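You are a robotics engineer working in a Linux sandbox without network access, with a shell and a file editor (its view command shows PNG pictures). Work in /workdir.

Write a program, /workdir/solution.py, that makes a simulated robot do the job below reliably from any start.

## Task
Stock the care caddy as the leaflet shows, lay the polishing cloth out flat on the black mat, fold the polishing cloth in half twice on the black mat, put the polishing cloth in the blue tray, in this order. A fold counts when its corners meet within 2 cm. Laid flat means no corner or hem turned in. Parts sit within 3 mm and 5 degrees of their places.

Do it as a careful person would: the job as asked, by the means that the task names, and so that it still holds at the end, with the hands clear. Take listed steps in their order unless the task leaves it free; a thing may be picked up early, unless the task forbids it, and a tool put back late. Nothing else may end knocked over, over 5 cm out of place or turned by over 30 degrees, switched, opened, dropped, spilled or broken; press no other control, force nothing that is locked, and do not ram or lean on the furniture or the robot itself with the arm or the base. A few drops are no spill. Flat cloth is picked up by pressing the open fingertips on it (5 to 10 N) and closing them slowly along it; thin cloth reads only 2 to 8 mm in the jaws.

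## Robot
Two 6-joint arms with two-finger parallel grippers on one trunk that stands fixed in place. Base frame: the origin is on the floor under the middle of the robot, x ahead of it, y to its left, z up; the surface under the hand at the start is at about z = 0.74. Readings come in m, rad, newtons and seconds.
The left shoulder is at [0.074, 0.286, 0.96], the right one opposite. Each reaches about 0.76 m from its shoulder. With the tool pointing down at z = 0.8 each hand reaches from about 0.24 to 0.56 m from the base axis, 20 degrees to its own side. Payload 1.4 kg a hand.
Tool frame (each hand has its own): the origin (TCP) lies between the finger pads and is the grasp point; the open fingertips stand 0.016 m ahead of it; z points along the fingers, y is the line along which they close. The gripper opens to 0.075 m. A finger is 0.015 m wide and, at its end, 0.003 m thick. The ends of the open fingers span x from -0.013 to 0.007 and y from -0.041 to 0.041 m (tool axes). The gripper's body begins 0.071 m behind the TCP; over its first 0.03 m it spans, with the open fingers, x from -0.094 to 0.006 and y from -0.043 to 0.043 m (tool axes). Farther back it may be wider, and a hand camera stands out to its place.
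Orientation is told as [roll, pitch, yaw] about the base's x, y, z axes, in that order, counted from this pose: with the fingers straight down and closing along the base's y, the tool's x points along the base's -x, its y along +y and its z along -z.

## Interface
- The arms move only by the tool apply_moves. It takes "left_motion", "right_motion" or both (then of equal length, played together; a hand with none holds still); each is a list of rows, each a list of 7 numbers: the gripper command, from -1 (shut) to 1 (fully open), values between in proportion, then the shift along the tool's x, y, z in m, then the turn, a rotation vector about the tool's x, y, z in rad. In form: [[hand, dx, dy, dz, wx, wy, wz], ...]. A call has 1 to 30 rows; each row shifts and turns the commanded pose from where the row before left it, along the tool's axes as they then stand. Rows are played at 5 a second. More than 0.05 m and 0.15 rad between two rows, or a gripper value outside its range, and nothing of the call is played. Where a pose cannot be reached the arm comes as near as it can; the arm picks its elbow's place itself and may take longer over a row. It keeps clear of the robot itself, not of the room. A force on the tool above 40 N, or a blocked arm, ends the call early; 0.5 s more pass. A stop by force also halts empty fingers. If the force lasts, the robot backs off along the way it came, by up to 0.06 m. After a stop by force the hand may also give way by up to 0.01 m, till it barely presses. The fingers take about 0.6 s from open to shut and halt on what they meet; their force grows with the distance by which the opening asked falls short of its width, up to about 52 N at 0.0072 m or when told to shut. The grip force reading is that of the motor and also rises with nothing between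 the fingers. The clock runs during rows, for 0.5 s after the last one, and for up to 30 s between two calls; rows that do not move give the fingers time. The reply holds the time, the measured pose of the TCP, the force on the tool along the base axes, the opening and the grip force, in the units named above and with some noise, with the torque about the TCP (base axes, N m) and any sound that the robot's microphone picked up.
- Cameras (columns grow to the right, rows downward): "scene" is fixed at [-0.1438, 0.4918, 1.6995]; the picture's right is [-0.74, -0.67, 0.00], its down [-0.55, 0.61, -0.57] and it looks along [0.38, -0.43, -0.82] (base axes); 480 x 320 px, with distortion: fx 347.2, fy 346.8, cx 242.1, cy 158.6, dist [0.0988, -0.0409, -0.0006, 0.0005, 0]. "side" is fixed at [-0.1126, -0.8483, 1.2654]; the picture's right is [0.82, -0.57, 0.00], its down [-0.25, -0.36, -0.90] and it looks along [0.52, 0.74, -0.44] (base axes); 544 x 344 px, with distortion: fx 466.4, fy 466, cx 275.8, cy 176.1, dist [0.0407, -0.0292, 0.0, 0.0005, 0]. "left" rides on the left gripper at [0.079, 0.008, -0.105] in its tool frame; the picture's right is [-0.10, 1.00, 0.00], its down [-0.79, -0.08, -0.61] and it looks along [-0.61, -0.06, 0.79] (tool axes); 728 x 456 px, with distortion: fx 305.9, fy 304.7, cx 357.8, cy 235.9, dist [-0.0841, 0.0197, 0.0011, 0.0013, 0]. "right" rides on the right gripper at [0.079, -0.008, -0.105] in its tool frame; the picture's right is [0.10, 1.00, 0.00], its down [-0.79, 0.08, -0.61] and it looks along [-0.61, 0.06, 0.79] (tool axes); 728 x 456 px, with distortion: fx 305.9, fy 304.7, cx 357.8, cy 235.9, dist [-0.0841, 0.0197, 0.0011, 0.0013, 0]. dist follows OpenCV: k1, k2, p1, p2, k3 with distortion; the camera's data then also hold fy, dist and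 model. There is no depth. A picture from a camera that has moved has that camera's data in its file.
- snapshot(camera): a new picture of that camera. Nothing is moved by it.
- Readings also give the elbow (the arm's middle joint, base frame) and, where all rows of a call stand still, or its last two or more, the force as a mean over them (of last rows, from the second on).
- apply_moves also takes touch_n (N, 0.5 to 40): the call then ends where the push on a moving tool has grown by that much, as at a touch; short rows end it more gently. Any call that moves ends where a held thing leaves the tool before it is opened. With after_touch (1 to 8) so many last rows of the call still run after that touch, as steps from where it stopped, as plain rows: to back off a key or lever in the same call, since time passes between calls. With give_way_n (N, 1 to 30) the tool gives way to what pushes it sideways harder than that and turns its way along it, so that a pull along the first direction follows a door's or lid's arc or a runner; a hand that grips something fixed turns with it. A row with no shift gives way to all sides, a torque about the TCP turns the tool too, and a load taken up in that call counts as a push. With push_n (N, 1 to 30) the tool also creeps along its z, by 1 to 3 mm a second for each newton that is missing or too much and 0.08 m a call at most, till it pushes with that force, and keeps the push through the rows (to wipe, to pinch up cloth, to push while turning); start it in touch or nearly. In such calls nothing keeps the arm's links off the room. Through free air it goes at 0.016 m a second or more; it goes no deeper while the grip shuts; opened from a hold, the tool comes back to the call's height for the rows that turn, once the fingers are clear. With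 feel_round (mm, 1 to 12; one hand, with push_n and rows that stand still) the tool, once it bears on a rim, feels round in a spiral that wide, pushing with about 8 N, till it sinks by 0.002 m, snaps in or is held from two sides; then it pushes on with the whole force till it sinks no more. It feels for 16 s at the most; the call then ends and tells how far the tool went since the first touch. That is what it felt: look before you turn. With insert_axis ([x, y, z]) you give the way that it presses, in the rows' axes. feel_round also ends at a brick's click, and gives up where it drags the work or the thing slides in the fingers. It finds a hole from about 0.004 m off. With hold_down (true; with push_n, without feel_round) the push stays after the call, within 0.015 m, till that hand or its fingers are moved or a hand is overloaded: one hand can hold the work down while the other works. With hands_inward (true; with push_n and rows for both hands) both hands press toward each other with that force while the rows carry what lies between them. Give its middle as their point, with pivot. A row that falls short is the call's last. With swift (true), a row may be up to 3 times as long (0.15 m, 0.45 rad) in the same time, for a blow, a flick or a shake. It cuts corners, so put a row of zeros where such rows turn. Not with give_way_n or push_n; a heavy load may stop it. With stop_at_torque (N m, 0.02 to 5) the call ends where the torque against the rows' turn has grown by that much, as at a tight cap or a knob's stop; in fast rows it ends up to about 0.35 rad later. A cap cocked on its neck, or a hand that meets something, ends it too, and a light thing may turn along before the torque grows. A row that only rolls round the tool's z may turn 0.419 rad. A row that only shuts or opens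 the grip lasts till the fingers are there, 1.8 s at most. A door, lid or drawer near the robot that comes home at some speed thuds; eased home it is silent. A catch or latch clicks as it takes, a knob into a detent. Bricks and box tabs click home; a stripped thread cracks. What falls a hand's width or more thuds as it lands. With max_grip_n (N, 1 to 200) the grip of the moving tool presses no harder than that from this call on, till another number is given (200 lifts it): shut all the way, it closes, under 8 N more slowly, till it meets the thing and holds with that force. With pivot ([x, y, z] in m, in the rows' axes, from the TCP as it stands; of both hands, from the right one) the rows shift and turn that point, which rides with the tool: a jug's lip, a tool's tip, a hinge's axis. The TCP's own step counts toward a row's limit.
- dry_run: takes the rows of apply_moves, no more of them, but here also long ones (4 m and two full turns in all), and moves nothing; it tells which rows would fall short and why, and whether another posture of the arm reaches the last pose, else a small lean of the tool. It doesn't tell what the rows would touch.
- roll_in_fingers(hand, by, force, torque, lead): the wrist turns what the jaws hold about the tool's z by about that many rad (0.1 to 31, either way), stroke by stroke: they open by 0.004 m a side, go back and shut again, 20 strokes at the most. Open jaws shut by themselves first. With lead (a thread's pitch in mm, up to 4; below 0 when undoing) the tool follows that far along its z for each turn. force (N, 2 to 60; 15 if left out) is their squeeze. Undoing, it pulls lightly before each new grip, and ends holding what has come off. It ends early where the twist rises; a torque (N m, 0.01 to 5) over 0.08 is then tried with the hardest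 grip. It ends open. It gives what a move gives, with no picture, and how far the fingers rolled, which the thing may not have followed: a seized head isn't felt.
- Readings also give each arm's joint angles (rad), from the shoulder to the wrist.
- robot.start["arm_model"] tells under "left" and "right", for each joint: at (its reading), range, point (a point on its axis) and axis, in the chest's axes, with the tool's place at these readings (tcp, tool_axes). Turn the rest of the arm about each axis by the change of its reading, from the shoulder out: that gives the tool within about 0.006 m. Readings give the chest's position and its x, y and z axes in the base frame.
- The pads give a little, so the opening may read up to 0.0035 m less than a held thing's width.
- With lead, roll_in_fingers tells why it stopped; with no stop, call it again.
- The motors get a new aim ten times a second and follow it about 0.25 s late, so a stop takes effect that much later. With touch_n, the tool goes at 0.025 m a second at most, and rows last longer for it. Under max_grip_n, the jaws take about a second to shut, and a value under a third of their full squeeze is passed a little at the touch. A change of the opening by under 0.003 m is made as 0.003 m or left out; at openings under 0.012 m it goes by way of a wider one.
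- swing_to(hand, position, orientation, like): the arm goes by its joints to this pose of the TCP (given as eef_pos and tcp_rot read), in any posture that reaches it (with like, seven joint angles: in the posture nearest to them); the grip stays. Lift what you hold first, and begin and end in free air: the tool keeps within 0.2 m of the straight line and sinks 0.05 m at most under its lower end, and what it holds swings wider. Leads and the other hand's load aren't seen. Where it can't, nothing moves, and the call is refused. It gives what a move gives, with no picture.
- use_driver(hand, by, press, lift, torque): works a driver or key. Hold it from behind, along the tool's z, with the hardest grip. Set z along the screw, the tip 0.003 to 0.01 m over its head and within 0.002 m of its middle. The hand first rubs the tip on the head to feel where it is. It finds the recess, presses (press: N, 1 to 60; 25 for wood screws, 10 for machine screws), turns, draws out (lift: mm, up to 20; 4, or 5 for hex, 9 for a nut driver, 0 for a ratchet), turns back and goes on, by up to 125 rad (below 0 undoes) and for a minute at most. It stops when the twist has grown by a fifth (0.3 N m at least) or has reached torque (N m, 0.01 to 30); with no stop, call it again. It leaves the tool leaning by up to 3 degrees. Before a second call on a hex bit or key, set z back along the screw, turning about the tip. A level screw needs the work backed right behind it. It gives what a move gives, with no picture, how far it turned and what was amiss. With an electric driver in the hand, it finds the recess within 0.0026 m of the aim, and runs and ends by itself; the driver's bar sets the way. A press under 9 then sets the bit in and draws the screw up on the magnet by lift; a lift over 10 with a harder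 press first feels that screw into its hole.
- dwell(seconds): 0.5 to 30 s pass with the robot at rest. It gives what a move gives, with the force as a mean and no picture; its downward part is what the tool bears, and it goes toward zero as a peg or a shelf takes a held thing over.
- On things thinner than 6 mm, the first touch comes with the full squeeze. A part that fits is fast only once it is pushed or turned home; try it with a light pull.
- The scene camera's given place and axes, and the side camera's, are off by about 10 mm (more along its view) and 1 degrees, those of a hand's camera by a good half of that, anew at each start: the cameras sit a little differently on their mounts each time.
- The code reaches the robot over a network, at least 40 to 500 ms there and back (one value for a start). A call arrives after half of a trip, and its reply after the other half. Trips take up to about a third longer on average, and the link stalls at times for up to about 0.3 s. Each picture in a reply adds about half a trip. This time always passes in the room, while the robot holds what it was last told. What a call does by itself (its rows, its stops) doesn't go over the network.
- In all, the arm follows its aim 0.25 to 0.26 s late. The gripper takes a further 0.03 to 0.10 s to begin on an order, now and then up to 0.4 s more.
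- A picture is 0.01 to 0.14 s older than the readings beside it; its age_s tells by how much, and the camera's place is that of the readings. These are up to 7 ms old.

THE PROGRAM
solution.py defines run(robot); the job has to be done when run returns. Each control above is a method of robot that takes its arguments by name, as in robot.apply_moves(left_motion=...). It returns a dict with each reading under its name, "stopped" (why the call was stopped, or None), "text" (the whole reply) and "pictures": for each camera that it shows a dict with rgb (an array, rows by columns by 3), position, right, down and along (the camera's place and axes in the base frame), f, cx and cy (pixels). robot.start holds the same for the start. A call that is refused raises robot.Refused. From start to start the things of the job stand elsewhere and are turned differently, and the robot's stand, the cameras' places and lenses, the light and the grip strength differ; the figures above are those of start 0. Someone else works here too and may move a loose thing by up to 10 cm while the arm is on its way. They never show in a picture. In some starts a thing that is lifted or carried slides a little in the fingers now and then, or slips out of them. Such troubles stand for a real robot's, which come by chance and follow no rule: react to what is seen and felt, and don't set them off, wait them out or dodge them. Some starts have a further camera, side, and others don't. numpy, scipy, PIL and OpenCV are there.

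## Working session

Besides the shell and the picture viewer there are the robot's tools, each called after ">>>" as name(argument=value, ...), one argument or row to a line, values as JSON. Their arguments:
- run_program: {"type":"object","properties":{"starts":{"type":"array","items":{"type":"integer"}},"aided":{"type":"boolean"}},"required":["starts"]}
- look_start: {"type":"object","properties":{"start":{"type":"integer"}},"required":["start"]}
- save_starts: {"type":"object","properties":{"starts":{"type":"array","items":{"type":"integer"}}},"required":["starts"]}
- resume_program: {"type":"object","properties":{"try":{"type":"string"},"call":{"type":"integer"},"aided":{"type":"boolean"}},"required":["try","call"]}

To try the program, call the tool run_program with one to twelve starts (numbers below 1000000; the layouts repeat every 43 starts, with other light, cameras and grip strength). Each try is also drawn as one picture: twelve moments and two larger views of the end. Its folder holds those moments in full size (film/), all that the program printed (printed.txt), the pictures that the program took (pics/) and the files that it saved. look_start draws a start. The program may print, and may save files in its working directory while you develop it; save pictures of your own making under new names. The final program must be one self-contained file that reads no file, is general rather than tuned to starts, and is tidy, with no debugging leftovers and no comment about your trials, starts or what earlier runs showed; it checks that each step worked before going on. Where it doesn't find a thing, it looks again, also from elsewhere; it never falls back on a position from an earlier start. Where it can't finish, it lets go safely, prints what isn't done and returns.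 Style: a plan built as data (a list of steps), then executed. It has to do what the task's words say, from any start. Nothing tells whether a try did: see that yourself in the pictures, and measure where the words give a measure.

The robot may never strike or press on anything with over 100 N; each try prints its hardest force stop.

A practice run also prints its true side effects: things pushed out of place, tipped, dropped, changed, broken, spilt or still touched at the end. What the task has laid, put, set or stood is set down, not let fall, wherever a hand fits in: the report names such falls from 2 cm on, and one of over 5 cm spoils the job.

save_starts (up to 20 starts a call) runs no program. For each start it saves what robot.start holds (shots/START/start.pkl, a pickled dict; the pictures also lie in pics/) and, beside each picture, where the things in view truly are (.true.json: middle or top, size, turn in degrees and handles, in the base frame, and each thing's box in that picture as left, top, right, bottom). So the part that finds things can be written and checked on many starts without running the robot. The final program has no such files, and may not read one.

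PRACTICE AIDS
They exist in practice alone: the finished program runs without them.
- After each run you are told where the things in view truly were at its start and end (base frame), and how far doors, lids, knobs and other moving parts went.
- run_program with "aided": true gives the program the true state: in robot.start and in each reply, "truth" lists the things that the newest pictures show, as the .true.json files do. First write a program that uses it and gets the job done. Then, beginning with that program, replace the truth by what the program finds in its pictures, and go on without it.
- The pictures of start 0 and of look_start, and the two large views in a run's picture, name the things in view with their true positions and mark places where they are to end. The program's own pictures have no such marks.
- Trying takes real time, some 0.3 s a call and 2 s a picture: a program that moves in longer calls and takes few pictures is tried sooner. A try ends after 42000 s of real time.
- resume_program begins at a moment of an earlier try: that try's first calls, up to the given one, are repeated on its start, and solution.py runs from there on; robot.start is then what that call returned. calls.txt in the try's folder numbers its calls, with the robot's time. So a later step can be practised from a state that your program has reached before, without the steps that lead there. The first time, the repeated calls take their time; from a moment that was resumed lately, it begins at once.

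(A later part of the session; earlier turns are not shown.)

```bash
cd /workdir; for s in 251 256 227 248 241 254 235 240 236 228; do echo "== $s"; grep -E "STATE F|inside|ST far|ST again|ST lay3|STATE G|near |lean" runs/164_start$s/log.txt | sed -e 's/open [A-Za-z]* area [0-9.]* //' -e 's/sides [^ ]* //' | cut -c1-210; done
```

```text
== 251
[303 t398.8 r1421]    note apply_moves {} {'stopped': 'stopped in row 2 (left hand): the arm was blocked (arm near the other arm); the commanded pose is now the measured one', 'left hand out of reach, approache
[307 t401.1 r1429]    note apply_moves {} {'stopped': 'stopped in row 1 (left hand): the arm was blocked (arm near the other arm); the commanded pose is now the measured one', 'left hand out of reach, approache
[509 t711.0 r2822] STATE F14 open 0.53 area 0.0424 fill 0.987 dent 1 yaw 0 box [147,292] mat 1 MEET {21:3,30:3} z [1,1,3,4] xy [[74,145],[76,-140],[75,-143],[73,144]]
[511 t714.6 r2830]    lean 14
[516 t719.4 r2873]    inside 215 F [-2.8  2.7  7.6] tilt -3
[519 t727.7 r2972]    ST far 0:[42,125,1] 1:[36,-119,1] 2:[37,-121,3] 3:[41,124,5] z 18 w [42] top 25 F [-0.  1. -1.] true [40,43]
[522 t732.7 r3030]    near [20,0,3] edge -15 ends 286 [6,286,0] hand [109,-7,12]
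[531 t750.5 r3275]    ST lay3 0:[77,9,34] 1:[77,-7,38] 2:[83,-13,47] 3:[69,11,37] z 169 w [28,40] top 183 F [-1. -0. -1.]
[538 t763.5 r3362] STATE G15 open 0.26 area 0.0212 fill 0.970 dent 1 yaw -2 box [148,148] mat 1 at [[-1,-5,3],[-3,-5,4],[1,-2,5],[3,11,1]] MAX 17 xy 17
== 256
[379 t534.9 r2103] STATE F5 open 0.51 area 0.0421 fill 0.982 dent 1 yaw -1 box [147,291] mat 1 MEET {10:11,32:5} z [12,1,1,6] xy [[71,135],[71,138],[67,-144],[69,-145]]
[381 t538.6 r2109]    lean 22
[392 t550.4 r2183]    inside 239 F [-2.6  2.1  7.1] tilt -7
[395 t559.4 r2274]    ST far 0:[37,110,12] 1:[37,114,1] 2:[28,-124,1] 3:[30,-125,6] z 36 w [67] top 46 F [-2.  1.  0.] true [45,46]
[398 t564.9 r2326]    near [43,-13,3] edge -17 ends 287 [2,287,0] hand [109,0,16]
[408 t579.0 r2464]    ST lay3 0:[61,6,45] 1:[68,-14,39] 2:[58,-14,39] 3:[64,-26,48] z 172 w [32,61] top 185 F [ 0.  0. -0.]
[415 t592.2 r2563] STATE G6 open 0.26 area 0.0215 fill 0.956 dent 1 yaw -9 box [154,146] mat 1 at [[4,5,1],[5,1,3],[-7,-4,2],[-3,-2,9]] MAX 14 xy 14
== 227
[600 t804.2 r3679] STATE F17 open 0.51 area 0.0422 fill 0.970 dent 2 yaw 1 box [148,293] mat 1 MEET {10:22,32:16} z [22,1,7,23] xy [[74,125],[75,132],[69,-149],[65,-147]]
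[602 t808.0 r3686]    lean 14
[607 t812.7 r3715]    inside 190 F [-2.9  2.7  7.6] tilt -2
[610 t820.9 r3782]    ST far 0:[38,106,21] 1:[40,113,1] 2:[31,-130,7] 3:[26,-127,22] z 15 w [34] top 26 F [-0.  0. -0.] true [39,40]
[613 t825.8 r3838]    near [22,-1,3] edge -16 ends 287 [7,287,0] hand [104,-3,14]
[623 t839.2 r3994]    ST lay3 0:[63,10,47] 1:[64,-15,42] 2:[71,-19,44] 3:[70,-39,56] z 170 w [34,34] top 183 F [-2. -2. -1.]
[630 t851.7 r4096] STATE G18 open 0.25 area 0.0201 fill 0.945 dent 3 yaw -9 box [147,145] mat 1 at [[-1,24,1],[-4,-8,2],[2,-10,9],[3,-5,25]] MAX 39 xy 35
== 248
[360 t476.1 r1666] STATE F5 open 0.51 area 0.0415 fill 0.953 dent 4 yaw 2 box [149,293] mat 1 MEET {21:4,30:9} z [1,1,3,4] xy [[53,-131],[46,154],[47,158],[62,-128]]
[362 t479.8 r1672]    lean 14
[367 t484.0 r1698]    inside 196 F [0.  0.  8.3] tilt -7
[370 t487.9 r1731]    ST far 0:[10,-113,4] 1:[7,134,2] 2:[9,137,3] 3:[29,-88,1] z 20 w [32] top 31 F [ 0. -2. -1.] true [38,61]
[373 t492.8 r1770]    near [25,2,3] edge -13 ends 291 [-8,291,0] hand [106,2,12]
[382 t504.4 r1870]    ST lay3 0:[18,17,39] 1:[34,27,37] 2:[38,31,39] 3:[62,-22,75] z 171 w [24,29] top 185 F [ 1. -0. -0.]
[389 t516.2 r1953] STATE G6 open 0.27 area 0.0206 fill 0.837 dent 18 yaw -9 box [157,157] mat 1 at [[-4,-15,1],[-24,3,1],[-5,8,1],[33,4,1]] MAX 57 xy 57
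[546 t812.8 r4093]    note apply_moves {} {'the right forearm leant on something, up to 6 N': ''}
[547 t814.0 r4105]    note apply_moves {} {'the left forearm leant on something, up to 6 N': ''}
[686 t983.3 r4959] STATE F20 open 0.51 area 0.0425 fill 0.978 dent 2 yaw 0 box [149,292] mat 1 MEET {10:8,32:2} z [4,9,12,10] xy [[49,156],[54,152],[63,-130],[63,-128]]
[688 t987.1 r4969]    lean 14
[699 t996.6 r5051]    inside 192 F [-1.8  1.5 10.2] tilt -1
[702 t999.8 r5086]    ST far 0:[-4,147,4] 1:[8,129,4] 2:[21,-110,7] 3:[7,-124,13] z 16 w [22] top 24 F [-1. -0. -1.] true [43,13]
[705 t1004.7 r5135]    near [26,5,3] edge -24 ends 311 [-3,311,0] hand [104,0,13]
[716 t1017.9 r5283]    ST lay3 0:[-86,53,1] 1:[41,16,38] 2:[62,-16,51] 3:[-58,-28,5] z 172 w [18,22] top 187 F [ 0. -2. -2.]
[723 t1029.7 r5364] STATE G21 open 0.36 area 0.0281 fill 0.737 dent 28 yaw 6 box [235,162] mat 1 MEET {21:26,30:57} z [2,1,2,18] xy [[-109,-45],[63,-48],[89,-49],[-84,-94]]
[824 t1165.0 r6205] STATE F26 open 0.51 area 0.0427 fill 0.985 dent 2 yaw 0 box [148,293] mat 1 MEET {21:4,30:9} z [2,4,8,3] xy [[64,-132],[56,155],[54,155],[63,-123]]
== 241
[474 t601.5 r2046] STATE F9 open 0.52 area 0.0412 fill 0.981 dent 2 yaw -0 box [144,292] mat 1 MEET {21:19,30:9} z [1,1,20,10] xy [[66,142],[64,-141],[63,-139],[63,140]]
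[476 t604.9 r2052]    lean 14
[489 t616.5 r2116]    inside 234 F [-1.8  2.3  8.7] tilt 2
[492 t619.9 r2139]    ST far 0:[29,125,1] 1:[30,-121,1] 2:[33,-115,15] 3:[35,97,6] z 16 w [27] top 23 F [ 1. -0. -1.] true [37,65]
[495 t624.6 r2171]    near [41,-2,3] edge -31 ends 301 [4,301,0] hand [89,1,14]
[504 t640.9 r2299]    ST lay3 0:[69,5,36] 1:[69,1,46] 2:[74,-34,60] 3:[76,23,67] z 172 w [27,23] top 186 F [-0.  0. -2.]
[511 t657.4 r2405] STATE G10 open 0.25 area 0.0193 fill 0.902 dent 5 yaw -5 box [145,147] mat 1 at [[-6,-17,1],[-7,-19,2],[2,-12,14],[11,48,7]] MAX 70 xy 69
[703 t945.8 r4597] STATE F18 open 0.54 area 0.0443 fill 0.929 dent 7 yaw 3 box [157,304] mat 1 MEET {10:26,32:46} z [5,1,1,2] xy [[57,156],[45,133],[34,-149],[76,-130]]
== 254
[418 t699.2 r2447] STATE F11 open 0.49 area 0.0421 fill 0.968 dent 5 yaw -1 box [149,292] mat 1 MEET {10:4,32:2} z [3,3,1,2] xy [[76,-141],[74,-145],[77,140],[77,142]]
[420 t703.9 r2456]    lean 34
[427 t713.0 r2519]    inside -172 F [-2.3  2.2  4.8] tilt -24
[430 t718.0 r2580]    ST far 0:[45,-120,1] 1:[26,-144,8] 2:[41,127,1] 3:[44,120,5] z 27 w [20] top 35 F [-3.  2.  0.] true [44,15]
[433 t724.4 r2637]    near [46,-9,3] edge -15 ends 304 [-6,304,0] hand [93,-4,15]
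[443 t740.4 r2790]    ST lay3 0:[61,-27,61] 1:[24,-10,18] 2:[31,4,19] 3:[60,11,41] z 171 w [27,20] top 190 F [-1. -0. -1.]
[450 t755.2 r2899] STATE G12 open 0.28 area 0.0228 fill 0.819 dent 22 yaw -16 box [157,177] mat 1 at [[29,18,1],[-27,-19,7],[-13,-10,1],[11,9,2]] MAX 67 xy 67
[579 t990.1 r4293] STATE F19 open 0.52 area 0.0422 fill 0.961 dent 7 yaw -1 box [147,299] mat 1 MEET {10:12,32:30} z [1,7,5,11] xy [[78,-143],[77,-132],[49,151],[75,136]]
[581 t994.8 r4300]    lean 30
[588 t1003.7 r4361]    inside 165 F [-2.1  2.6  7.6] tilt -15
[591 t1008.4 r4402]    ST far 0:[24,-144,1] 1:[32,-121,4] 2:[32,123,5] 3:[38,123,12] z 32 w [20] top 39 F [-0.  1. -0.] true [13,41]
[594 t1014.7 r4459]    near [30,-3,3] edge -15 ends 297 [-2,297,0] hand [104,-2,15]
[602 t1027.9 r4597]    ST lay3 0:[-7,3,4] 1:[63,-25,53] 2:[48,19,36] 3:[-20,30,7] z 170 w [20,20] top 186 F [-1. -1.  0.]
[609 t1042.5 r4695] STATE G20 open 0.3 area 0.0233 fill 0.749 dent 23 yaw -22 box [151,206] mat 1 at [[-44,-29,1],[53,2,1],[46,0,4],[-55,28,9]] MAX 112 xy 112
== 235
[430 t528.4 r2051] STATE F8 open 0.51 area 0.0424 fill 0.975 dent 2 yaw -2 box [149,293] mat 1 MEET {21:14,30:5} z [8,13,17,10] xy [[61,-151],[61,130],[74,135],[60,-146]]
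[432 t531.8 r2056]    lean 18
[437 t536.4 r2085]    inside 209 F [-2.7  2.7  7.4] tilt -11
[440 t544.8 r2140]    ST far 0:[18,-130,10] 1:[37,109,11] 2:[51,112,13] 3:[19,-122,10] z 30 w [32] top 40 F [-2.  1.  0.] true [41,46]
[443 t549.7 r2174]    near [47,-3,3] edge -27 ends 292 [20,291,0] hand [90,-14,15]
[452 t567.1 r2300]    ST lay3 0:[51,-22,37] 1:[59,4,46] 2:[70,8,42] 3:[61,-57,85] z 173 w [25,29] top 190 F [ 0. -1. -1.]
[459 t579.2 r2382] STATE G9 open 0.27 area 0.0215 fill 0.915 dent 4 yaw -9 box [152,155] mat 1 at [[-14,-13,15],[-3,-1,1],[11,-1,5],[5,16,14]] MAX 36 xy 36
[671 t854.7 r4007] STATE F17 open 0.54 area 0.0431 fill 0.904 dent 12 yaw -0 box [156,306] mat 1 MEET {21:19,30:38} z [1,1,7,9] xy [[36,-157],[68,125],[68,144],[69,-139]]
== 240
[568 t919.9 r4073] STATE F13 open 0.49 area 0.0413 fill 0.963 dent 2 yaw 0 box [146,293] mat 1 MEET {21:34,30:28} z [32,30,8,11] xy [[54,-132],[47,122],[60,145],[35,-128]]
[570 t924.3 r4081]    lean 22
[575 t930.8 r4119]    inside 171 F [-3.8  2.6  8.4] tilt -9
[578 t935.4 r4157]    ST far 0:[18,-109,26] 1:[13,105,29] 2:[31,126,8] 3:[-9,-106,10] z 29 w [27] top 35 F [-2.  1. -1.] true [39,38]
[581 t941.4 r4207]    near [42,6,3] edge -18 ends 298 [5,298,0] hand [96,-14,15]
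[589 t955.0 r4331]    ST lay3 0:[53,-46,64] 1:[42,40,57] 2:[55,2,35] 3:[34,-22,58] z 173 w [30,27] top 190 F [-1. -1. -1.]
[596 t969.0 r4428] STATE G14 open 0.25 area 0.0213 fill 0.835 dent 41 yaw -3 box [153,167] mat 0 at [[14,-4,37],[-15,27,1],[14,-14,7],[-13,-10,19]] MAX 56 xy 51
== 236
[738 t920.5 r3971] STATE F23 open 0.52 area 0.0421 fill 0.975 dent 4 yaw -1 box [148,292] mat 1 MEET {21:11,30:11} z [1,17,21,11] xy [[66,-150],[66,117],[67,128],[61,-150]]
[740 t924.0 r3978]    lean 14
[747 t930.4 r4032]    inside 168 F [-4.7  2.1  8.4] tilt -5
[750 t934.0 r4078]    ST far 0:[27,-135,1] 1:[38,95,17] 2:[42,104,21] 3:[24,-131,11] z 15 w [29] top 25 F [ 1.  0. -1.] true [38,42]
[753 t938.9 r4126]    near [32,1,3] edge -16 ends 291 [20,290,0] hand [97,-6,14]
[761 t955.5 r4323]    ST lay3 0:[49,-29,38] 1:[65,7,53] 2:[46,14,45] 3:[62,-39,58] z 173 w [20,28] top 190 F [-0. -1. -2.]
[768 t967.8 r4412] STATE G24 open 0.25 area 0.0192 fill 0.924 dent 4 yaw -6 box [143,145] mat 1 at [[1,-13,15],[4,10,1],[-8,7,6],[4,-2,25]] MAX 27 xy 23
== 228
```

```bash
cd /workdir; for s in 227 236 240 248 251; do echo "== $s"; grep -E "STATE S" runs/164_start$s/log.txt | grep " z " | sed -e 's/sides/s/' -e 's/ miss.*true/ true/' -e 's/ dent.*off/ off/' | cut -c1-170; done; cat src/k_spreading.py
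```

```text
== 227
[283 t371.8 r1466] STATE S4 open 0.79 area 0.0647 s [260,247,272,237] fill 0.851 off [19,28] true [32,-28,6,18] z [3,2,5,15]
[314 t410.1 r1659] STATE S5 open 0.84 area 0.0690 s [289,263,266,237] fill 0.898 off [27,22] true [31,-2,0,15] z [3,22,-1,15]
[337 t444.6 r1775] STATE S6 open 0.86 area 0.0693 s [279,262,274,237] fill 0.890 off [37,20] true [28,-9,0,16] z [3,22,-2,16]
[360 t477.6 r1899] STATE S7 open 0.83 area 0.0676 s [281,265,264,232] fill 0.896 off [49,27] true [33,-4,-1,11] z [3,25,-3,16]
[384 t512.5 r2086] STATE S8 open 0.8 area 0.0655 s [264,251,265,241] fill 0.923 off [14,15] true [32,-17,4,14] z [4,11,1,16]
[410 t555.2 r2329] STATE S9 open 0.83 area 0.0681 s [247,287,239,271] fill 0.939 off [-16,-2] true [-5,-2,9,35] z [18,1,16,3]
[441 t600.7 r2595] STATE S10 open 0.8 area 0.0657 s [255,266,223,288] fill 0.908 off [-2,-3] true [10,-7,7,37] z [35,1,28,3]
[467 t646.7 r2929] STATE S11 open 0.86 area 0.0708 s [267,263,291,247] fill 0.912 off [0,-8] true [2,-2,12,44] z [1,20,15,10]
[490 t680.4 r3100] STATE S12 open 0.94 area 0.0785 s [276,278,283,288] fill 0.953 off [11,13] true [5,-1,10,46] z [3,15,18,10]
[538 t726.5 r3305] STATE S13 open 0.95 area 0.0792 s [276,279,286,288] fill 0.956 off [10,13] true [4,-1,9,26] z [3,15,18,17]
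[544 t735.9 r3330] STATE S14 open 0.95 area 0.0792 s [276,279,286,288] fill 0.956 off [10,13] true [4,-1,9,26] z [3,15,18,17]
[575 t766.9 r3478] STATE S15 open 0.97 area 0.0802 s [281,285,282,283] fill 0.967 off [-1,0] true [-3,-4,7,22] z [5,14,16,17]
[581 t776.4 r3500] STATE S16 open 0.97 area 0.0803 s [281,284,282,283] fill 0.953 off [-1,0] true [-3,-4,6,22] z [5,14,16,17]
== 236
[345 t444.2 r1747] STATE S6 open 0.94 area 0.0776 s [278,285,278,276] fill 0.933 off [-5,-15] true [-5,1,37,8] z [10,1,1,4]
[391 t487.0 r1880] STATE S7 open 0.98 area 0.0807 s [282,286,286,284] fill 0.958 off [32,15] true [-2,0,43,11] z [12,1,1,4]
[397 t496.6 r1894] STATE S8 open 0.98 area 0.0812 s [282,288,288,284] fill 0.962 off [32,15] true [-2,-1,46,11] z [12,1,1,4]
[403 t504.6 r1908] STATE S9 open 0.98 area 0.0809 s [282,287,287,284] fill 0.960 off [32,15] true [-2,-1,44,11] z [12,1,1,4]
[424 t534.4 r2007] STATE S10 open 0.98 area 0.0805 s [279,289,283,285] fill 0.965 off [34,-14] true [-1,-1,41,8] z [11,-1,1,4]
[455 t565.0 r2129] STATE S11 open 0.98 area 0.0791 s [277,283,279,284] fill 0.970 off [10,5] true [-6,-5,32,6] z [10,1,1,2]
[501 t607.8 r2257] STATE S12 open 0.98 area 0.0800 s [278,286,283,282] fill 0.949 off [51,46] true [-5,-6,41,5] z [10,-3,1,3]
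[521 t635.4 r2363] STATE S13 open 0.98 area 0.0803 s [278,289,280,285] fill 0.962 off [56,-10] true [-4,-5,10,5] z [10,-3,-3,3]
[541 t655.9 r2436] STATE S14 open 0.93 area 0.0761 s [269,279,276,273] fill 0.914 off [49,-5] true [-7,-5,9,-3] z [10,-3,0,2]
[572 t714.8 r2865] STATE S15 open 0.91 area 0.0741 s [259,278,278,272] fill 0.883 off [73,-24] true [-5,-4,8,1] z [12,-3,-3,2]
[601 t744.2 r3032] STATE S16 open 0.98 area 0.0795 s [277,283,279,284] fill 0.958 off [49,-12] true [-6,-3,3,3] z [11,-3,-3,2]
[632 t775.2 r3201] STATE S17 open 0.96 area 0.0801 s [279,285,283,280] fill 0.961 off [25,-3] true [-9,0,7,3] z [10,1,1,2]
[653 t814.1 r3469] STATE S18 open 0.95 area 0.0780 s [279,290,280,268] fill 0.952 off [7,-4] true [-8,2,14,19] z [4,11,5,1]
[659 t823.2 r3491] STATE S19 open 0.95 area 0.0780 s [279,290,281,268] fill 0.954 off [7,-4] true [-8,2,14,19] z [4,11,5,1]
[690 t853.8 r3646] STATE S20 open 0.98 area 0.0816 s [287,292,284,279] fill 0.973 off [1,-2] true [-6,2,13,21] z [2,11,4,1]
[696 t862.2 r3665] STATE S21 open 0.98 area 0.0816 s [287,292,283,279] fill 0.973 off [1,-2] true [-6,2,13,21] z [2,11,4,1]
[718 t892.0 r3803] STATE S22 open 1.0 area 0.0820 s [286,288,281,288] fill 0.968 off [3,-15] true [-6,2,11,6] z [3,11,3,1]
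[879 t1159.8 r5964] STATE S29 open 0.91 area 0.0746 s [281,277,277,265] fill 0.928 off [-8,7] true [-2,31,16,5] z [5,16,4,2]
[885 t1167.8 r5984] STATE S30 open 0.91 area 0.0746 s [282,277,276,265] fill 0.926 off [-8,7] true [-2,31,16,5] z [5,16,4,2]
[891 t1176.1 r6006] STATE S31 open 0.91 area 0.0745 s [282,277,276,265] fill 0.927 off [-8,7] true [-2,32,16,5] z [5,16,4,2]
== 240
[466 t762.0 r3294] STATE S8 open 0.82 area 0.0674 s [262,334,262,225] fill 0.828 off [-13,-23] true [5,59,46,-16] z [10,16,28,1]
[490 t805.7 r3596] STATE S9 open 0.93 area 0.0772 s [276,276,275,286] fill 0.923 off [13,15] true [5,14,36,-3] z [1,16,23,2]
[536 t864.0 r3837] STATE S10 open 0.96 area 0.0804 s [279,282,287,287] fill 0.958 off [20,19] true [5,16,26,-2] z [1,16,24,2]
[542 t873.5 r3857] STATE S11 open 0.96 area 0.0803 s [279,283,287,286] fill 0.957 off [20,19] true [5,15,26,-2] z [1,16,24,2]
[548 t885.0 r3882] STATE S12 open 0.96 area 0.0803 s [279,283,286,286] fill 0.956 off [20,19] true [5,16,27,-3] z [1,16,24,2]
== 248
[316 t408.5 r1304] STATE S3 open 0.76 area 0.0627 s [218,232,298,246] fill 0.830 off [19,-7] true [-2,-8,10,-6] z [1,5,6,1]
[340 t444.2 r1503] STATE S4 open 0.97 area 0.0791 s [281,286,277,277] fill 0.959 off [-4,-6] true [0,15,1,-17] z [6,2,1,1]
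[536 t795.9 r3987] STATE S13 open 0.85 area 0.0701 s [273,257,245,284] fill 0.880 off [5,-13] true [10,14,-15,12] z [2,1,8,1]
[557 t830.9 r4226] STATE S14 open 0.85 area 0.0698 s [274,269,274,235] fill 0.889 off [12,4] true [20,21,0,-3] z [1,6,3,1]
[577 t860.3 r4350] STATE S15 open 0.85 area 0.0698 s [274,268,286,227] fill 0.893 off [24,23] true [0,21,3,20] z [1,8,0,4]
[600 t892.2 r4495] STATE S16 open 0.96 area 0.0785 s [273,285,281,279] fill 0.931 off [32,49] true [3,19,3,-12] z [1,6,-1,4]
[606 t899.9 r4512] STATE S17 open 0.96 area 0.0784 s [274,285,281,279] fill 0.927 off [32,49] true [3,19,2,-12] z [1,6,-1,4]
[637 t929.1 r4652] STATE S18 open 0.99 area 0.0814 s [283,287,288,279] fill 0.961 off [12,21] true [-1,19,1,-12] z [1,3,3,2]
[666 t956.5 r4775] STATE S19 open 0.99 area 0.0815 s [281,285,288,283] fill 0.966 off [0,6] true [0,17,1,-10] z [1,3,3,1]
[749 t1067.3 r5635] STATE S22 open 0.87 area 0.0714 s [262,252,271,285] fill 0.917 off [14,1] true [27,15,-4,-9] z [1,0,9,1]
[771 t1097.8 r5791] STATE S23 open 0.97 area 0.0799 s [284,279,276,292] fill 0.949 off [25,19] true [4,21,-2,-11] z [1,0,6,1]
[800 t1126.2 r5935] STATE S24 open 0.99 area 0.0815 s [286,281,283,287] fill 0.970 off [3,3] true [0,14,-3,-12] z [1,1,4,1]
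[806 t1134.2 r5955] STATE S25 open 0.99 area 0.0812 s [286,282,282,286] fill 0.969 off [2,3] true [0,14,-3,-13] z [1,1,4,1]
== 251
[380 t520.8 r1983] STATE S7 open 0.78 area 0.0646 s [285,252,270,214] fill 0.883 off [13,29] true [51,18,-11,9] z [5,26,17,1]
[403 t557.4 r2111] STATE S8 open 0.82 area 0.0674 s [279,263,287,216] fill 0.914 off [29,-33] true [50,20,-4,10] z [6,26,13,1]
[425 t592.2 r2214] STATE S9 open 0.8 area 0.0659 s [289,253,273,219] fill 0.908 off [48,-16] true [56,21,-9,7] z [5,26,16,1]
[448 t629.1 r2415] STATE S10 open 0.95 area 0.0780 s [288,297,268,267] fill 0.942 off [-2,2] true [12,5,1,-4] z [16,1,1,15]
[454 t639.1 r2435] STATE S11 open 0.95 area 0.0781 s [289,297,268,267] fill 0.945 off [-2,2] true [12,6,0,-4] z [16,1,1,15]
[460 t647.6 r2450] STATE S12 open 0.95 area 0.0782 s [289,297,268,267] fill 0.943 off [-2,2] true [11,6,0,-3] z [16,1,1,15]
[491 t678.7 r2582] STATE S13 open 0.98 area 0.0822 s [287,287,287,283] fill 0.988 off [5,-2] true [6,0,-2,1] z [5,1,1,5]


class Spreading(ClothHands):
    """Laying the cloth out flat: hanging it up and laying it down till it is open, then seeing to its corners."""

    SIDE_LENGTH, HANG = 0.283, 0.265
    CORNER_HANDS = ("right", "right", "left", "left")

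    def __init__(self, cell):
        super().__init__(cell)
        self.luck = np.random.default_rng(0)
        self.spent, self.tried, self.areas, self.passed = [], [], [], set()

    def best_place(self):
        """Where on the mat the middle of the open cloth is easiest to reach."""
        return np.clip([0.42, 0.0, MAT_Z], self.middle - [0.028, 0.02, 0], self.middle + [0.028, 0.02, 0])

    def doubtful(self, quad):
        """The corners that may be turned in."""
        return [i for i in np.argsort(-quad.blunt) if quad.missing[i] > 0.018 or i not in self.passed and max(quad.blunt[i], 0.6 * quad.missing[i]) > 0.0055]

    def is_flat(self):
        quad = self.quad
        return (self.seen.area > 0.078 and self.on_mat() and not self.doubtful(quad) and quad.sides.min() > 0.274 and quad.dent < 0.009
                and abs(quad.yaw) < 0.25 and apart(quad.middle, self.best_place()) < 0.05)

    def grasp(self, tip):
        return Grasp(self.on_ground(tip.point + self.DEPTH * tip.inward), tip.inward, tip.point)

    def aim(self, side, tip):
        """How far a close picture shows a tip of the cloth from where it was seen."""
        cloth = self.close_up(side, tip)
        off = min((cloth.outline - tip) * [1, 1, 0], key=np.linalg.norm, default=UP)
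        if np.linalg.norm(off) > 0.04:
            raise Hindered("the cloth is not where it was seen")
        offs = [(near.point - tip) * [1, 1, 0] for near in cloth.tips() if apart(near.point, tip + off) < 0.025]
        return min(offs, key=np.linalg.norm, default=off * (np.linalg.norm(off) > 0.012))

    def take(self, team):
        """Pinches with each hand, and once more with one that missed."""
        self.hover({track.side: track.poses[0] for track in team}, self.WIDTH)
        for deeper in (0.0, 0.008):
            held = self.pinch({track.side: shifted(track.poses[0], self.aim(track.side, track.grasp.tip) + deeper * track.grasp.inward)
                               for track in team})
            team = [track for track in team if track.side not in held]
            if not team:
                return
            self.cell.move({track.side: self.cell.above(track.side, track.poses[0], 0.065) for track in team},
                           {track.side: grip_for(self.WIDTH) for track in team}, rest=2)
        raise Hindered("the cloth did not come up in the fingers")

    def stretch(self):
        """Draws the hands apart till the cloth is taut between them; returns their distance."""
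        def spread():
            return apart(self.cell.tips("left"), self.cell.tips("right"))

        asked = spread()
        while asked < 0.44 and all(self.holds(side) for side in SIDES):
            stopped = self.cell.shift({side: [0, hand.sign * 0.012, 0] for side, hand in self.hands.items()}, speed=0.1)
            asked += 0.024
            pull = (self.hands["right"].force[1] - self.hands["left"].force[1]) / 2
            if stopped or (asked - spread() > 0.015 and pull > 2.3) or asked - spread() > 0.035:
                return spread() - 0.006 - 0.002 * max(pull - 2, 0)
        return spread()

    @staticmethod
    def descent(start, end, hang):
        """Points from which a hanging cloth lands with its tail at start, and is drawn out and dragged on to end."""
        along, length = unit((end - start) * [1, 1, 0]), apart(start, end)
        profile = [(0.0, 1.08), (0.04, 0.92), (0.2, 0.76), (0.55, 0.5), (0.88, 0.25), (1.04, 0.13)]
        points = [at_height(start + min(run * hang, length - 0.03) * along, MAT_Z + rise * hang) for run, rise in profile]
        return points + [at_height(end - 0.008 * along, MAT_Z + 0.018), end]

    def laying(self, side, width, way):
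        """One hand's stations as both lay down a cloth held this wide, away from the robot (way 1) or toward it."""
        end = self.best_place() + [0.125 * way, self.hands[side].sign * width / 2, 0.001]
        start = np.array([max(self.middle[0] - 0.26, 0.215) if way > 0 else self.middle[0] + 0.2, *end[1:]])
        return [(point, 1.0) for point in self.descent(start, end, self.HANG)]

    def hanging_teams(self, pair, width):
        """Teams that take the cloth by a left and a right place, turn it square and lay it down as it trails."""
        edge, low = pair[0].point - pair[1].point, (pair[0].point + pair[1].point) / 2
        swing = wrap(math.pi / 2 - heading(edge))
        options = [self.options(side, grasp.point, heading(grasp.inward))[:9] for side, grasp in zip(SIDES, pair)]
        trailing = np.cross(unit(edge), self.seen.middle - low)[2]
        teams = []
        for way in (1, -1) if abs(swing) < 2.1 else ():
            tracks = {}
            for side, grasp, choices in zip(SIDES, pair, options):
                sign, laying = self.hands[side].sign, self.laying(side, width, way)
                top = np.array([min(laying[0][0][0], 0.55), self.best_place()[1], 1.07])
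                stations = [(at_height(low + share * (top - low), low[2] + share ** 0.6 * (top[2] - low[2]))
                             + sign * (0.5 - 0.04 * share) * rot(share * swing * UP) @ edge, share) for share in (0.15, 0.4, 0.7, 1.0)]
                askew = wrap(heading(grasp.inward) - heading(-sign * edge))
                tracks[side] = [self.track(side, grasp, option, stations + laying, swing + np.clip(askew, -1, 1) - askew) for option in choices]
            teams += [(cost + 0.3 * abs(swing) + np.clip(-60 * way * trailing, 0, 3), team) for cost, team in self.teams(tracks)]
        return teams

    def hang(self, first, second, width):
        """Takes the cloth up taut between both hands, and lays it down on the mat."""
        cell = self.cell
        team = self.pick([team for pair in ((first, second), (second, first)) for team in self.hanging_teams(pair, width) if team[0] < 3.5])
        yield
        self.take(team)
        self.carry({track.side: track.poses[1:5] for track in team}, 0.2)
        width, way = self.stretch(), np.sign(team[0].poses[-1][0, 3] - self.middle[0])
        poses = {track.side: self.along(track.side, self.laying(track.side, width, way), heading(track.poses[0][:3, 1]) - math.pi / 2 + track.turn, 0, 0)
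                 for track in team}
        if None in poses.values() or not cell.can(poses, 0.0):
            poses = {track.side: track.poses[5:] for track in team}
        self.carry(poses, 0.15)
        self.spent = [cell.tips(side) for side in SIDES]
        self.let_go({track.side: track.inward() for track in team})

    def drape(self, grasp, hang=0.37):
        """Hangs the cloth from one place and draws it out across the mat."""
        teams = []
        for side in SIDES:
            options, tracks = self.options(side, grasp.point, heading(grasp.inward))[:4], []
            for direction in np.radians([-90, -115, -70, 90, 115, 70]):
                along, turn = level(direction), wrap(direction + math.pi - heading(grasp.inward))
                end = self.middle + 0.004 * UP + 0.4 * hang * along + [np.clip(0.41 - self.middle[0], -0.05, 0.05), 0, 0]
                descent = self.descent(end - 1.2 * hang * along, end, hang)
                tail = np.array([at_height(point, MAT_Z + 0.01) for point in descent[:3]])
                snags = sum(thing.distance(tail).min() < 0.03 for thing in self.cell.room.things.values())
                stations = [(at_height(grasp.point + share * (descent[0] - grasp.point), grasp.point[2] + share ** 0.5 * hang), share)
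                            for share in (0.1, 0.35, 0.65)] + [(point, 1.0) for point in descent]
                tracks += [self.track(side, grasp, (cost + (1.1 - part) * abs(turn) + snags + abs(along[0]) / 2, yaw, lean), stations, part * turn)
                           for cost, yaw, lean in options for part in (1.0, 0.5)]
            teams += self.teams({side: tracks})
        track, = self.pick(teams)
        yield
        self.take([track])
        self.carry({track.side: track.poses[1:]}, 0.2)
        self.spent, self.areas = [], []
        self.let_go({track.side: track.inward()})

    def beside(self, tip):
        """A grasp some way along the longer straight edge that runs from a tip, or None if it has no such edge."""
        run, way = max((self.seen.straight_run(tip.index, way), way) for way in (-1, 1))
        index = tip.index + way * min(run - 12, 110)
        inward = np.cross(UP, unit(self.seen.at(index + 10) - self.seen.at(index - 10)))
        return Grasp(self.on_ground(self.seen.at(index) + 0.016 * inward), unit(inward + tip.inward), tip.point) if run > 70 else None

    def liftings(self):
        """Ways to take the cloth up and lay it down again, as (promise, action, its grasps)."""
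        cloth = self.seen
        tips = cloth.tips()
        stuck = len(self.areas) > 3 and max(self.areas[-3:]) < min(max(self.areas[:-3]) + 0.003, 0.06)
        rim = [Tip(cloth.at(i), np.cross(UP, unit(cloth.at(i + 15) - cloth.at(i - 15))), i, 0.03) for i in range(0, len(cloth.outline), 90)]
        heaped = self.cell.ground(cloth.middle) < MAT_Z
        found = [((0.6 if stuck else 0.1) * tip.chance * (0.1 if heaped and tip.inward[0] < -0.1 else 1), self.drape, [self.grasp(tip)])
                 for tip in tips + rim]
        for first, second in () if heaped else itertools.combinations(tips, 2):
            length = apart(first.point, second.point)
            if 0.15 < length <= 0.31:
                found.append((cloth.hem_chance(first, second), self.hang, [self.grasp(first), self.grasp(second), 0.24]))
            for end, corner in ((first, second), (second, first)) if length > 0.29 and cloth.area < 0.06 else ():
                if self.beside(corner):
                    found.append((0.4 * corner.chance, self.hang, [self.grasp(end), self.beside(corner), 0.3]))
        return found

    def freshness(self, grasps):
        """Less than 1 for places at which the cloth was last held, or could not be taken."""
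        used = [sum(apart(grasp.point, point) < 0.05 for point in self.spent) for grasp in grasps if isinstance(grasp, Grasp)]
        return 0.8 ** sum(used) * 0.3 ** min(used)

    def pull_corners(self, ends):
        """Presses each hand on a corner and draws it out; ends tells where each lies, its way inward and where it belongs."""
        def team_for(tips, inset=0.018):
            return self.pick(self.teams({side: self.strokes(side, at_height(tips[side] + inset * inward, MAT_Z), at_height(goal + inset * inward, MAT_Z))
                                         for side, (_, inward, goal) in ends.items()}), 0.0)

        self.hover({track.side: track.poses[0] for track in team_for({side: end[0] for side, end in ends.items()})}, 0.05, 0.08)
        self.slide(team_for({side: self.tip_in(self.close_up(side, tip), tip, -inward) for side, (tip, inward, _) in ends.items()}))

    def tauten(self, quad):
        """Draws out both diagonals, and with that moves the cloth toward its best place."""
        off = self.best_place() - quad.middle
        middle, yaw = quad.middle + off * min(1.0, 0.04 / np.linalg.norm(off)), quad.yaw - np.clip(quad.yaw, -0.2, 0.2)
        outwards = level(yaw + np.radians([-135, -45, 45, 135]))
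        goals, tips = middle + (self.SIDE_LENGTH / math.sqrt(2) + 0.006) * outwards, quad.corners
        for diagonal in sorted([(0, 2), (1, 3)], key=lambda pair: apart(*quad.corners[list(pair)])):
            self.pull_corners({self.CORNER_HANDS[i]: (tips[i], -outwards[i], goals[i]) for i in diagonal})
            tips = middle + (quad.corners - quad.middle) @ rot((quad.yaw - yaw) * UP)

    def inspect(self, side, corner, inward):
        """A corner's tip and how blunt it is, as seen from over the cloth, from where one that only stands up looks whole."""
        spot = corner + 0.075 * inward
        poses = [with_tips_at(spot, tool_axes(yaw, lean)) for _, yaw, lean in self.options(side, spot, heading(inward) + math.pi / 2) if level(yaw) @ inward < 0.3]
        track, = self.pick(self.teams({side: [Track(side, Grasp(spot, inward), 0.0, [pose]) for pose in poses]}), OPEN_WIDTH)
        self.hover({side: track.poses[0]}, OPEN_WIDTH, 0.075)
        cloth = self.close_up(side, corner)
        tip = self.tip_in(cloth, corner + 0.01 * inward, -inward, 0.05)
        edge = cloth.outline[np.linalg.norm(cloth.outline - tip, axis=1) < 0.05]
        say('   blunt', round(1000 * cloth.bluntness(tip, inward), 1))
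        return at_height(edge[(edge - tip) @ inward < 0.005].mean(axis=0), MAT_Z), cloth.bluntness(tip, inward)

    def skim(self, side, start, end, inward, rise):
        """Feels for the cloth at start, and passes the shut fingertips to end this high above it."""
        cell, hand = self.cell, self.hands[side]
        track, = self.pick(self.teams({side: self.strokes(side, start, end, heading(inward) + math.pi / 2)}), 0.0)
        self.hover({side: track.poses[0]}, 0.0, 0.035)
        self.touch({side: track.poses[0]}, 3.0)
        height = hand.pose[2, 3] + rise
        cell.shift({side: (rise + 0.003) * UP})
        for share in [0.0] + [1 / 7] * 7:
            cell.shift({side: share * (end - start) + 0.8 * (height - hand.pose[2, 3]) * UP}, speed=0.08)
        self.lift_off([side])

    def turn_out(self, quad, i):
        """Looks closely at a corner, and brushes it open if it is turned over."""
        side, corner, inward = self.CORNER_HANDS[i], at_height(quad.corners[i], MAT_Z), quad.inwards[i]
        for rise in (0.003, 0.0015, None):
            tip, blunt = self.inspect(side, corner, inward)
            if blunt < 0.0065 and quad.missing[i] < 0.018 or blunt < 0.005:
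                return self.passed.add(i)
            if rise:
                self.skim(side, tip + (max(blunt, quad.missing[i]) + 0.022) * inward, tip - (quad.missing[i] + 0.022) * inward, inward, rise)

    def scrape(self, quad, side):
        """Draws one side of the cloth out over the mat's edge and back, which strips out whatever is tucked under it."""
        ends = [i for i in range(4) if self.CORNER_HANDS[i] == side]
        out, hem = np.array([0.0, self.hands[side].sign, 0.0]), quad.corners[ends].mean(axis=0)
        tucked = np.clip(max(1.5 * quad.missing[ends].max(), self.SIDE_LENGTH - quad.sides[1::2].min()), 0.025, 0.06)
        run = MAT_HALF[1] - np.min((quad.corners[ends] - self.middle) @ out) + tucked + 0.012
        self.drag([side], hem - max(tucked + 0.025, run + (hem - self.middle) @ out - MAT_HALF[1] + 0.012) * out, run * out)
        self.drag([other_side(side)], 2 * quad.middle - hem + (run + 0.03) * out, -(run + (quad.middle - self.middle) @ out) * out)

    def remedies(self, quad):
        """What may be done for a nearly flat cloth without lifting it, best first."""
        if self.seen.area < 0.062 or quad.fill < 0.86 or quad.missing.max() > 0.04 or abs(quad.yaw) > 0.4:
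            return []
        turned = self.doubtful(quad)
        sides = sorted(SIDES, key=lambda side: -sum(quad.blunt[i] for i in range(4) if self.CORNER_HANDS[i] == side))
        narrow = quad.sides[1::2].min() < 0.268 and quad.size[0] > 0.265 or quad.dent > 0.009 and quad.sides.min() > 0.268
        hems = [(self.scrape, side) for side in sides if narrow]
        if self.seen.area < 0.072 or quad.sides.min() < 0.24:
            return hems
        corners = [(self.turn_out, i) for i in turned] + [(self.scrape, self.CORNER_HANDS[i]) for i in turned]
        first = corners + [(self.tauten,)] if quad.sides.min() > 0.265 else [(self.tauten,)] + corners
        return first + hems + first + [(self.turn_out, i) for i in turned if quad.blunt[i] < 0.01] * 2

    def dress(self):
        """Does the next of these that has not been tried since the cloth was laid; false if none is left."""
        remedies = self.remedies(self.quad)
        for place, remedy in enumerate(remedies):
            if self.tried.count(remedy) < remedies[:place + 1].count(remedy):
                self.tried.append(remedy)
                say('  act', remedy[0].__name__, remedy[1:])
                remedy[0](self.quad, *remedy[1:])
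                return True
        return False

    def lift(self):
        """Takes the cloth up and lays it down again, in the most promising way that the hands can go."""
        self.areas.append(self.seen.area)
        chosen = sorted(((promise * self.freshness(grasps) * self.luck.uniform(0.8, 1.2), action, grasps)
                         for promise, action, grasps in self.liftings()), key=lambda choice: -choice[0])
        for promise, action, grasps in chosen[:14]:
            moves = action(*grasps)
            try:
                next(moves)
            except Hindered:
                say('  no plan', action.__name__, round(promise, 2))
                continue
            say('  act', action.__name__, round(promise, 2), [label(g) for g in grasps])
            self.spent += [grasp.point for grasp in grasps[:2]]
            self.tried, self.passed = [], set()
            return next(moves, None)
        raise Trouble("the polishing cloth lies where the hands cannot take it")

    def spread(self):
        if not self.dress():
            self.lift()
```

```bash
cd /workdir; cat dev/t4.py; ls runs/164_start227/views | awk -F_ '$1>530 && $1<602' | tr '\n' ' '; echo; ls runs/164_start240/views | awk -F_ '$1>490 && $1<570' | tr '\n' ' '; ls runs/164_start240/ runs/164_start240/film
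```

```text
from lib import *
ims=[];labs=[]
for a in sys.argv[1:]:
    r,n=a.split(':')
    v=[v for v in views(f'runs/{r}','') if int(v.name.split('_')[0])==int(n)][0]
    ims.append(marked(v)); labs.append(a+' '+v.name)
show(ims,int(os.environ.get('C',3)),int(os.environ.get('W',520)),labs)
535_left.pkl 537_left.pkl 538_right.pkl 541_right.pkl 543_left.pkl 544_right.pkl 547_right.pkl 548_left.pkl 561_right.pkl 562_left.pkl 574_left.pkl 575_right.pkl 578_left.pkl 580_left.pkl 581_right.pkl 584_left.pkl 585_right.pkl 599_left.pkl 600_right.pkl 
493_left.pkl 512_left.pkl 533_left.pkl 535_left.pkl 536_right.pkl 539_right.pkl 541_left.pkl 542_right.pkl 545_right.pkl 547_left.pkl 548_right.pkl 551_left.pkl 552_right.pkl 567_left.pkl 568_right.pkl runs/164_start240/:
calls.log
calls.txt
ck
film
film.png
log.txt
pics
printed.txt
solution.py
views

runs/164_start240/film:
00_0s.png
01_35s.png
02_84s.png
03_127s.png
04_198s.png
05_273s.png
06_424s.png
07_589s.png
08_738s.png
09_864s.png
10_1067s.png
11_1191s.png
```

```bash
cd /workdir; C=2 W=728 ./py dev/t4.py 164_start240:539 164_start240:545 164_start240:551 164_start240:552 164_start227:578 164_start227:584
```

```text
(no output)
```

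View /workdir/view/a.png

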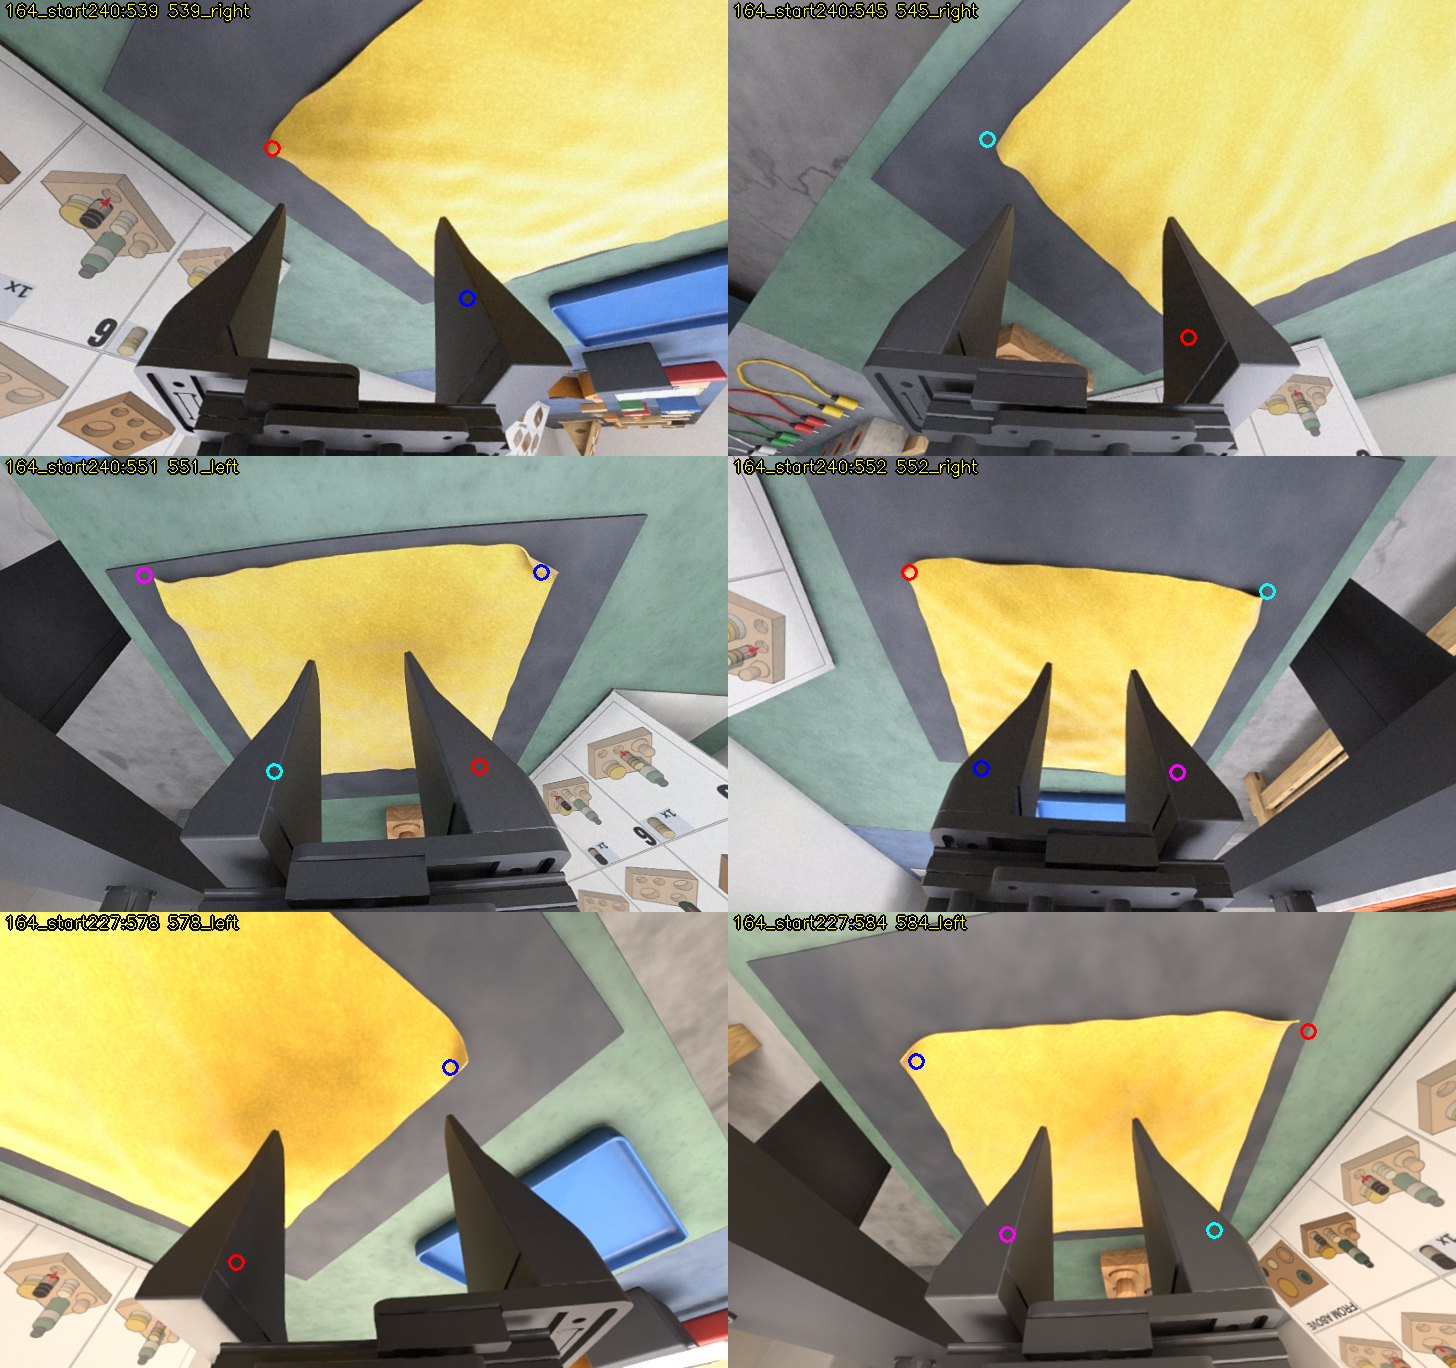

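```bash
cd /workdir; C=2 W=728 ./py dev/t4.py 164_start248:367 164_start248:370 164_start241:489 164_start241:492 164_start251:516 164_start251:519; grep -E "^(36[3-9]|370) " runs/164_start248/calls.log | cut -c1-110;  grep -E "^(48[6-9]|49[0-2]) " runs/164_start241/calls.log | cut -c1-110; grep -E "^(51[2-9]) " runs/164_start251/calls.log | cut -c1-110
```

```text
363 481.9 go l tips [448,2,7] aim [-10,-6,82] F [-0.6,0.2,4.9] w 37.9 tilt 7 | r tips [350,-177,163] aim [-3,-
365 483.1 go l tips [448,2,7] aim [-5,4,-14] F [-1.5,0.5,10.2] w 37.9 tilt 7 | r tips [350,-177,163] aim [-3,-
366 484.0 go l tips [448,1,7] aim [-5,4,-26] F [0.0,0.0,8.3] w 37.9 tilt -4 | r tips [350,-177,163] aim [-3,-3
368 486.6 gather l tips [451,-1,7] aim [-4,3,-17] F [-0.4,0.1,7.7] w 3.2 tilt -12 | r tips [350,-177,163] aim 
369 487.9 go l tips [449,0,20] aim [-2,3,-30] F [0.5,-2.0,-0.6] w 3.2 tilt 11 | r tips [350,-177,162] aim [-3,
487 615.5 go l tips [443,11,7] aim [-6,0,-15] F [-0.3,1.2,9.4] w 38.0 tilt -0 | r tips [341,-166,161] aim [-1,
488 616.5 go l tips [442,10,7] aim [-4,3,-21] F [-1.8,2.3,8.7] w 38.0 tilt 1 | r tips [341,-166,161] aim [-1,-
490 618.9 gather l tips [449,5,8] aim [-8,6,-21] F [-1.1,0.8,8.0] w 2.7 tilt -19 | r tips [341,-166,161] aim [
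491 619.9 go l tips [441,11,16] aim [0,1,-30] F [0.7,-0.2,-1.3] w 2.7 tilt 9 | r tips [341,-166,161] aim [-1,-
512 716.9 go l tips [439,-5,8] aim [-12,6,76] F [-1.5,1.8,5.0] w 37.6 tilt 0 | r tips [339,-179,158] aim [-1,0
514 718.3 go l tips [438,-7,7] aim [-1,8,-16] F [-3.2,1.6,8.8] w 37.6 tilt 0 | r tips [338,-179,158] aim [-1,0
515 719.4 go l tips [440,-9,7] aim [-6,7,-27] F [-2.8,2.7,7.6] w 37.6 tilt 2 | r tips [338,-179,158] aim [-1,0
517 726.7 gather l tips [445,-12,8] aim [-5,5,-25] F [-2.5,2.0,7.9] w 4.2 tilt -7 | r tips [338,-179,158] aim 
518 727.7 go l tips [439,-8,18] aim [1,1,-35] F [-0.1,0.9,-1.4] w 4.2 tilt 16 | r tips [338,-179,157] aim [0,-
```

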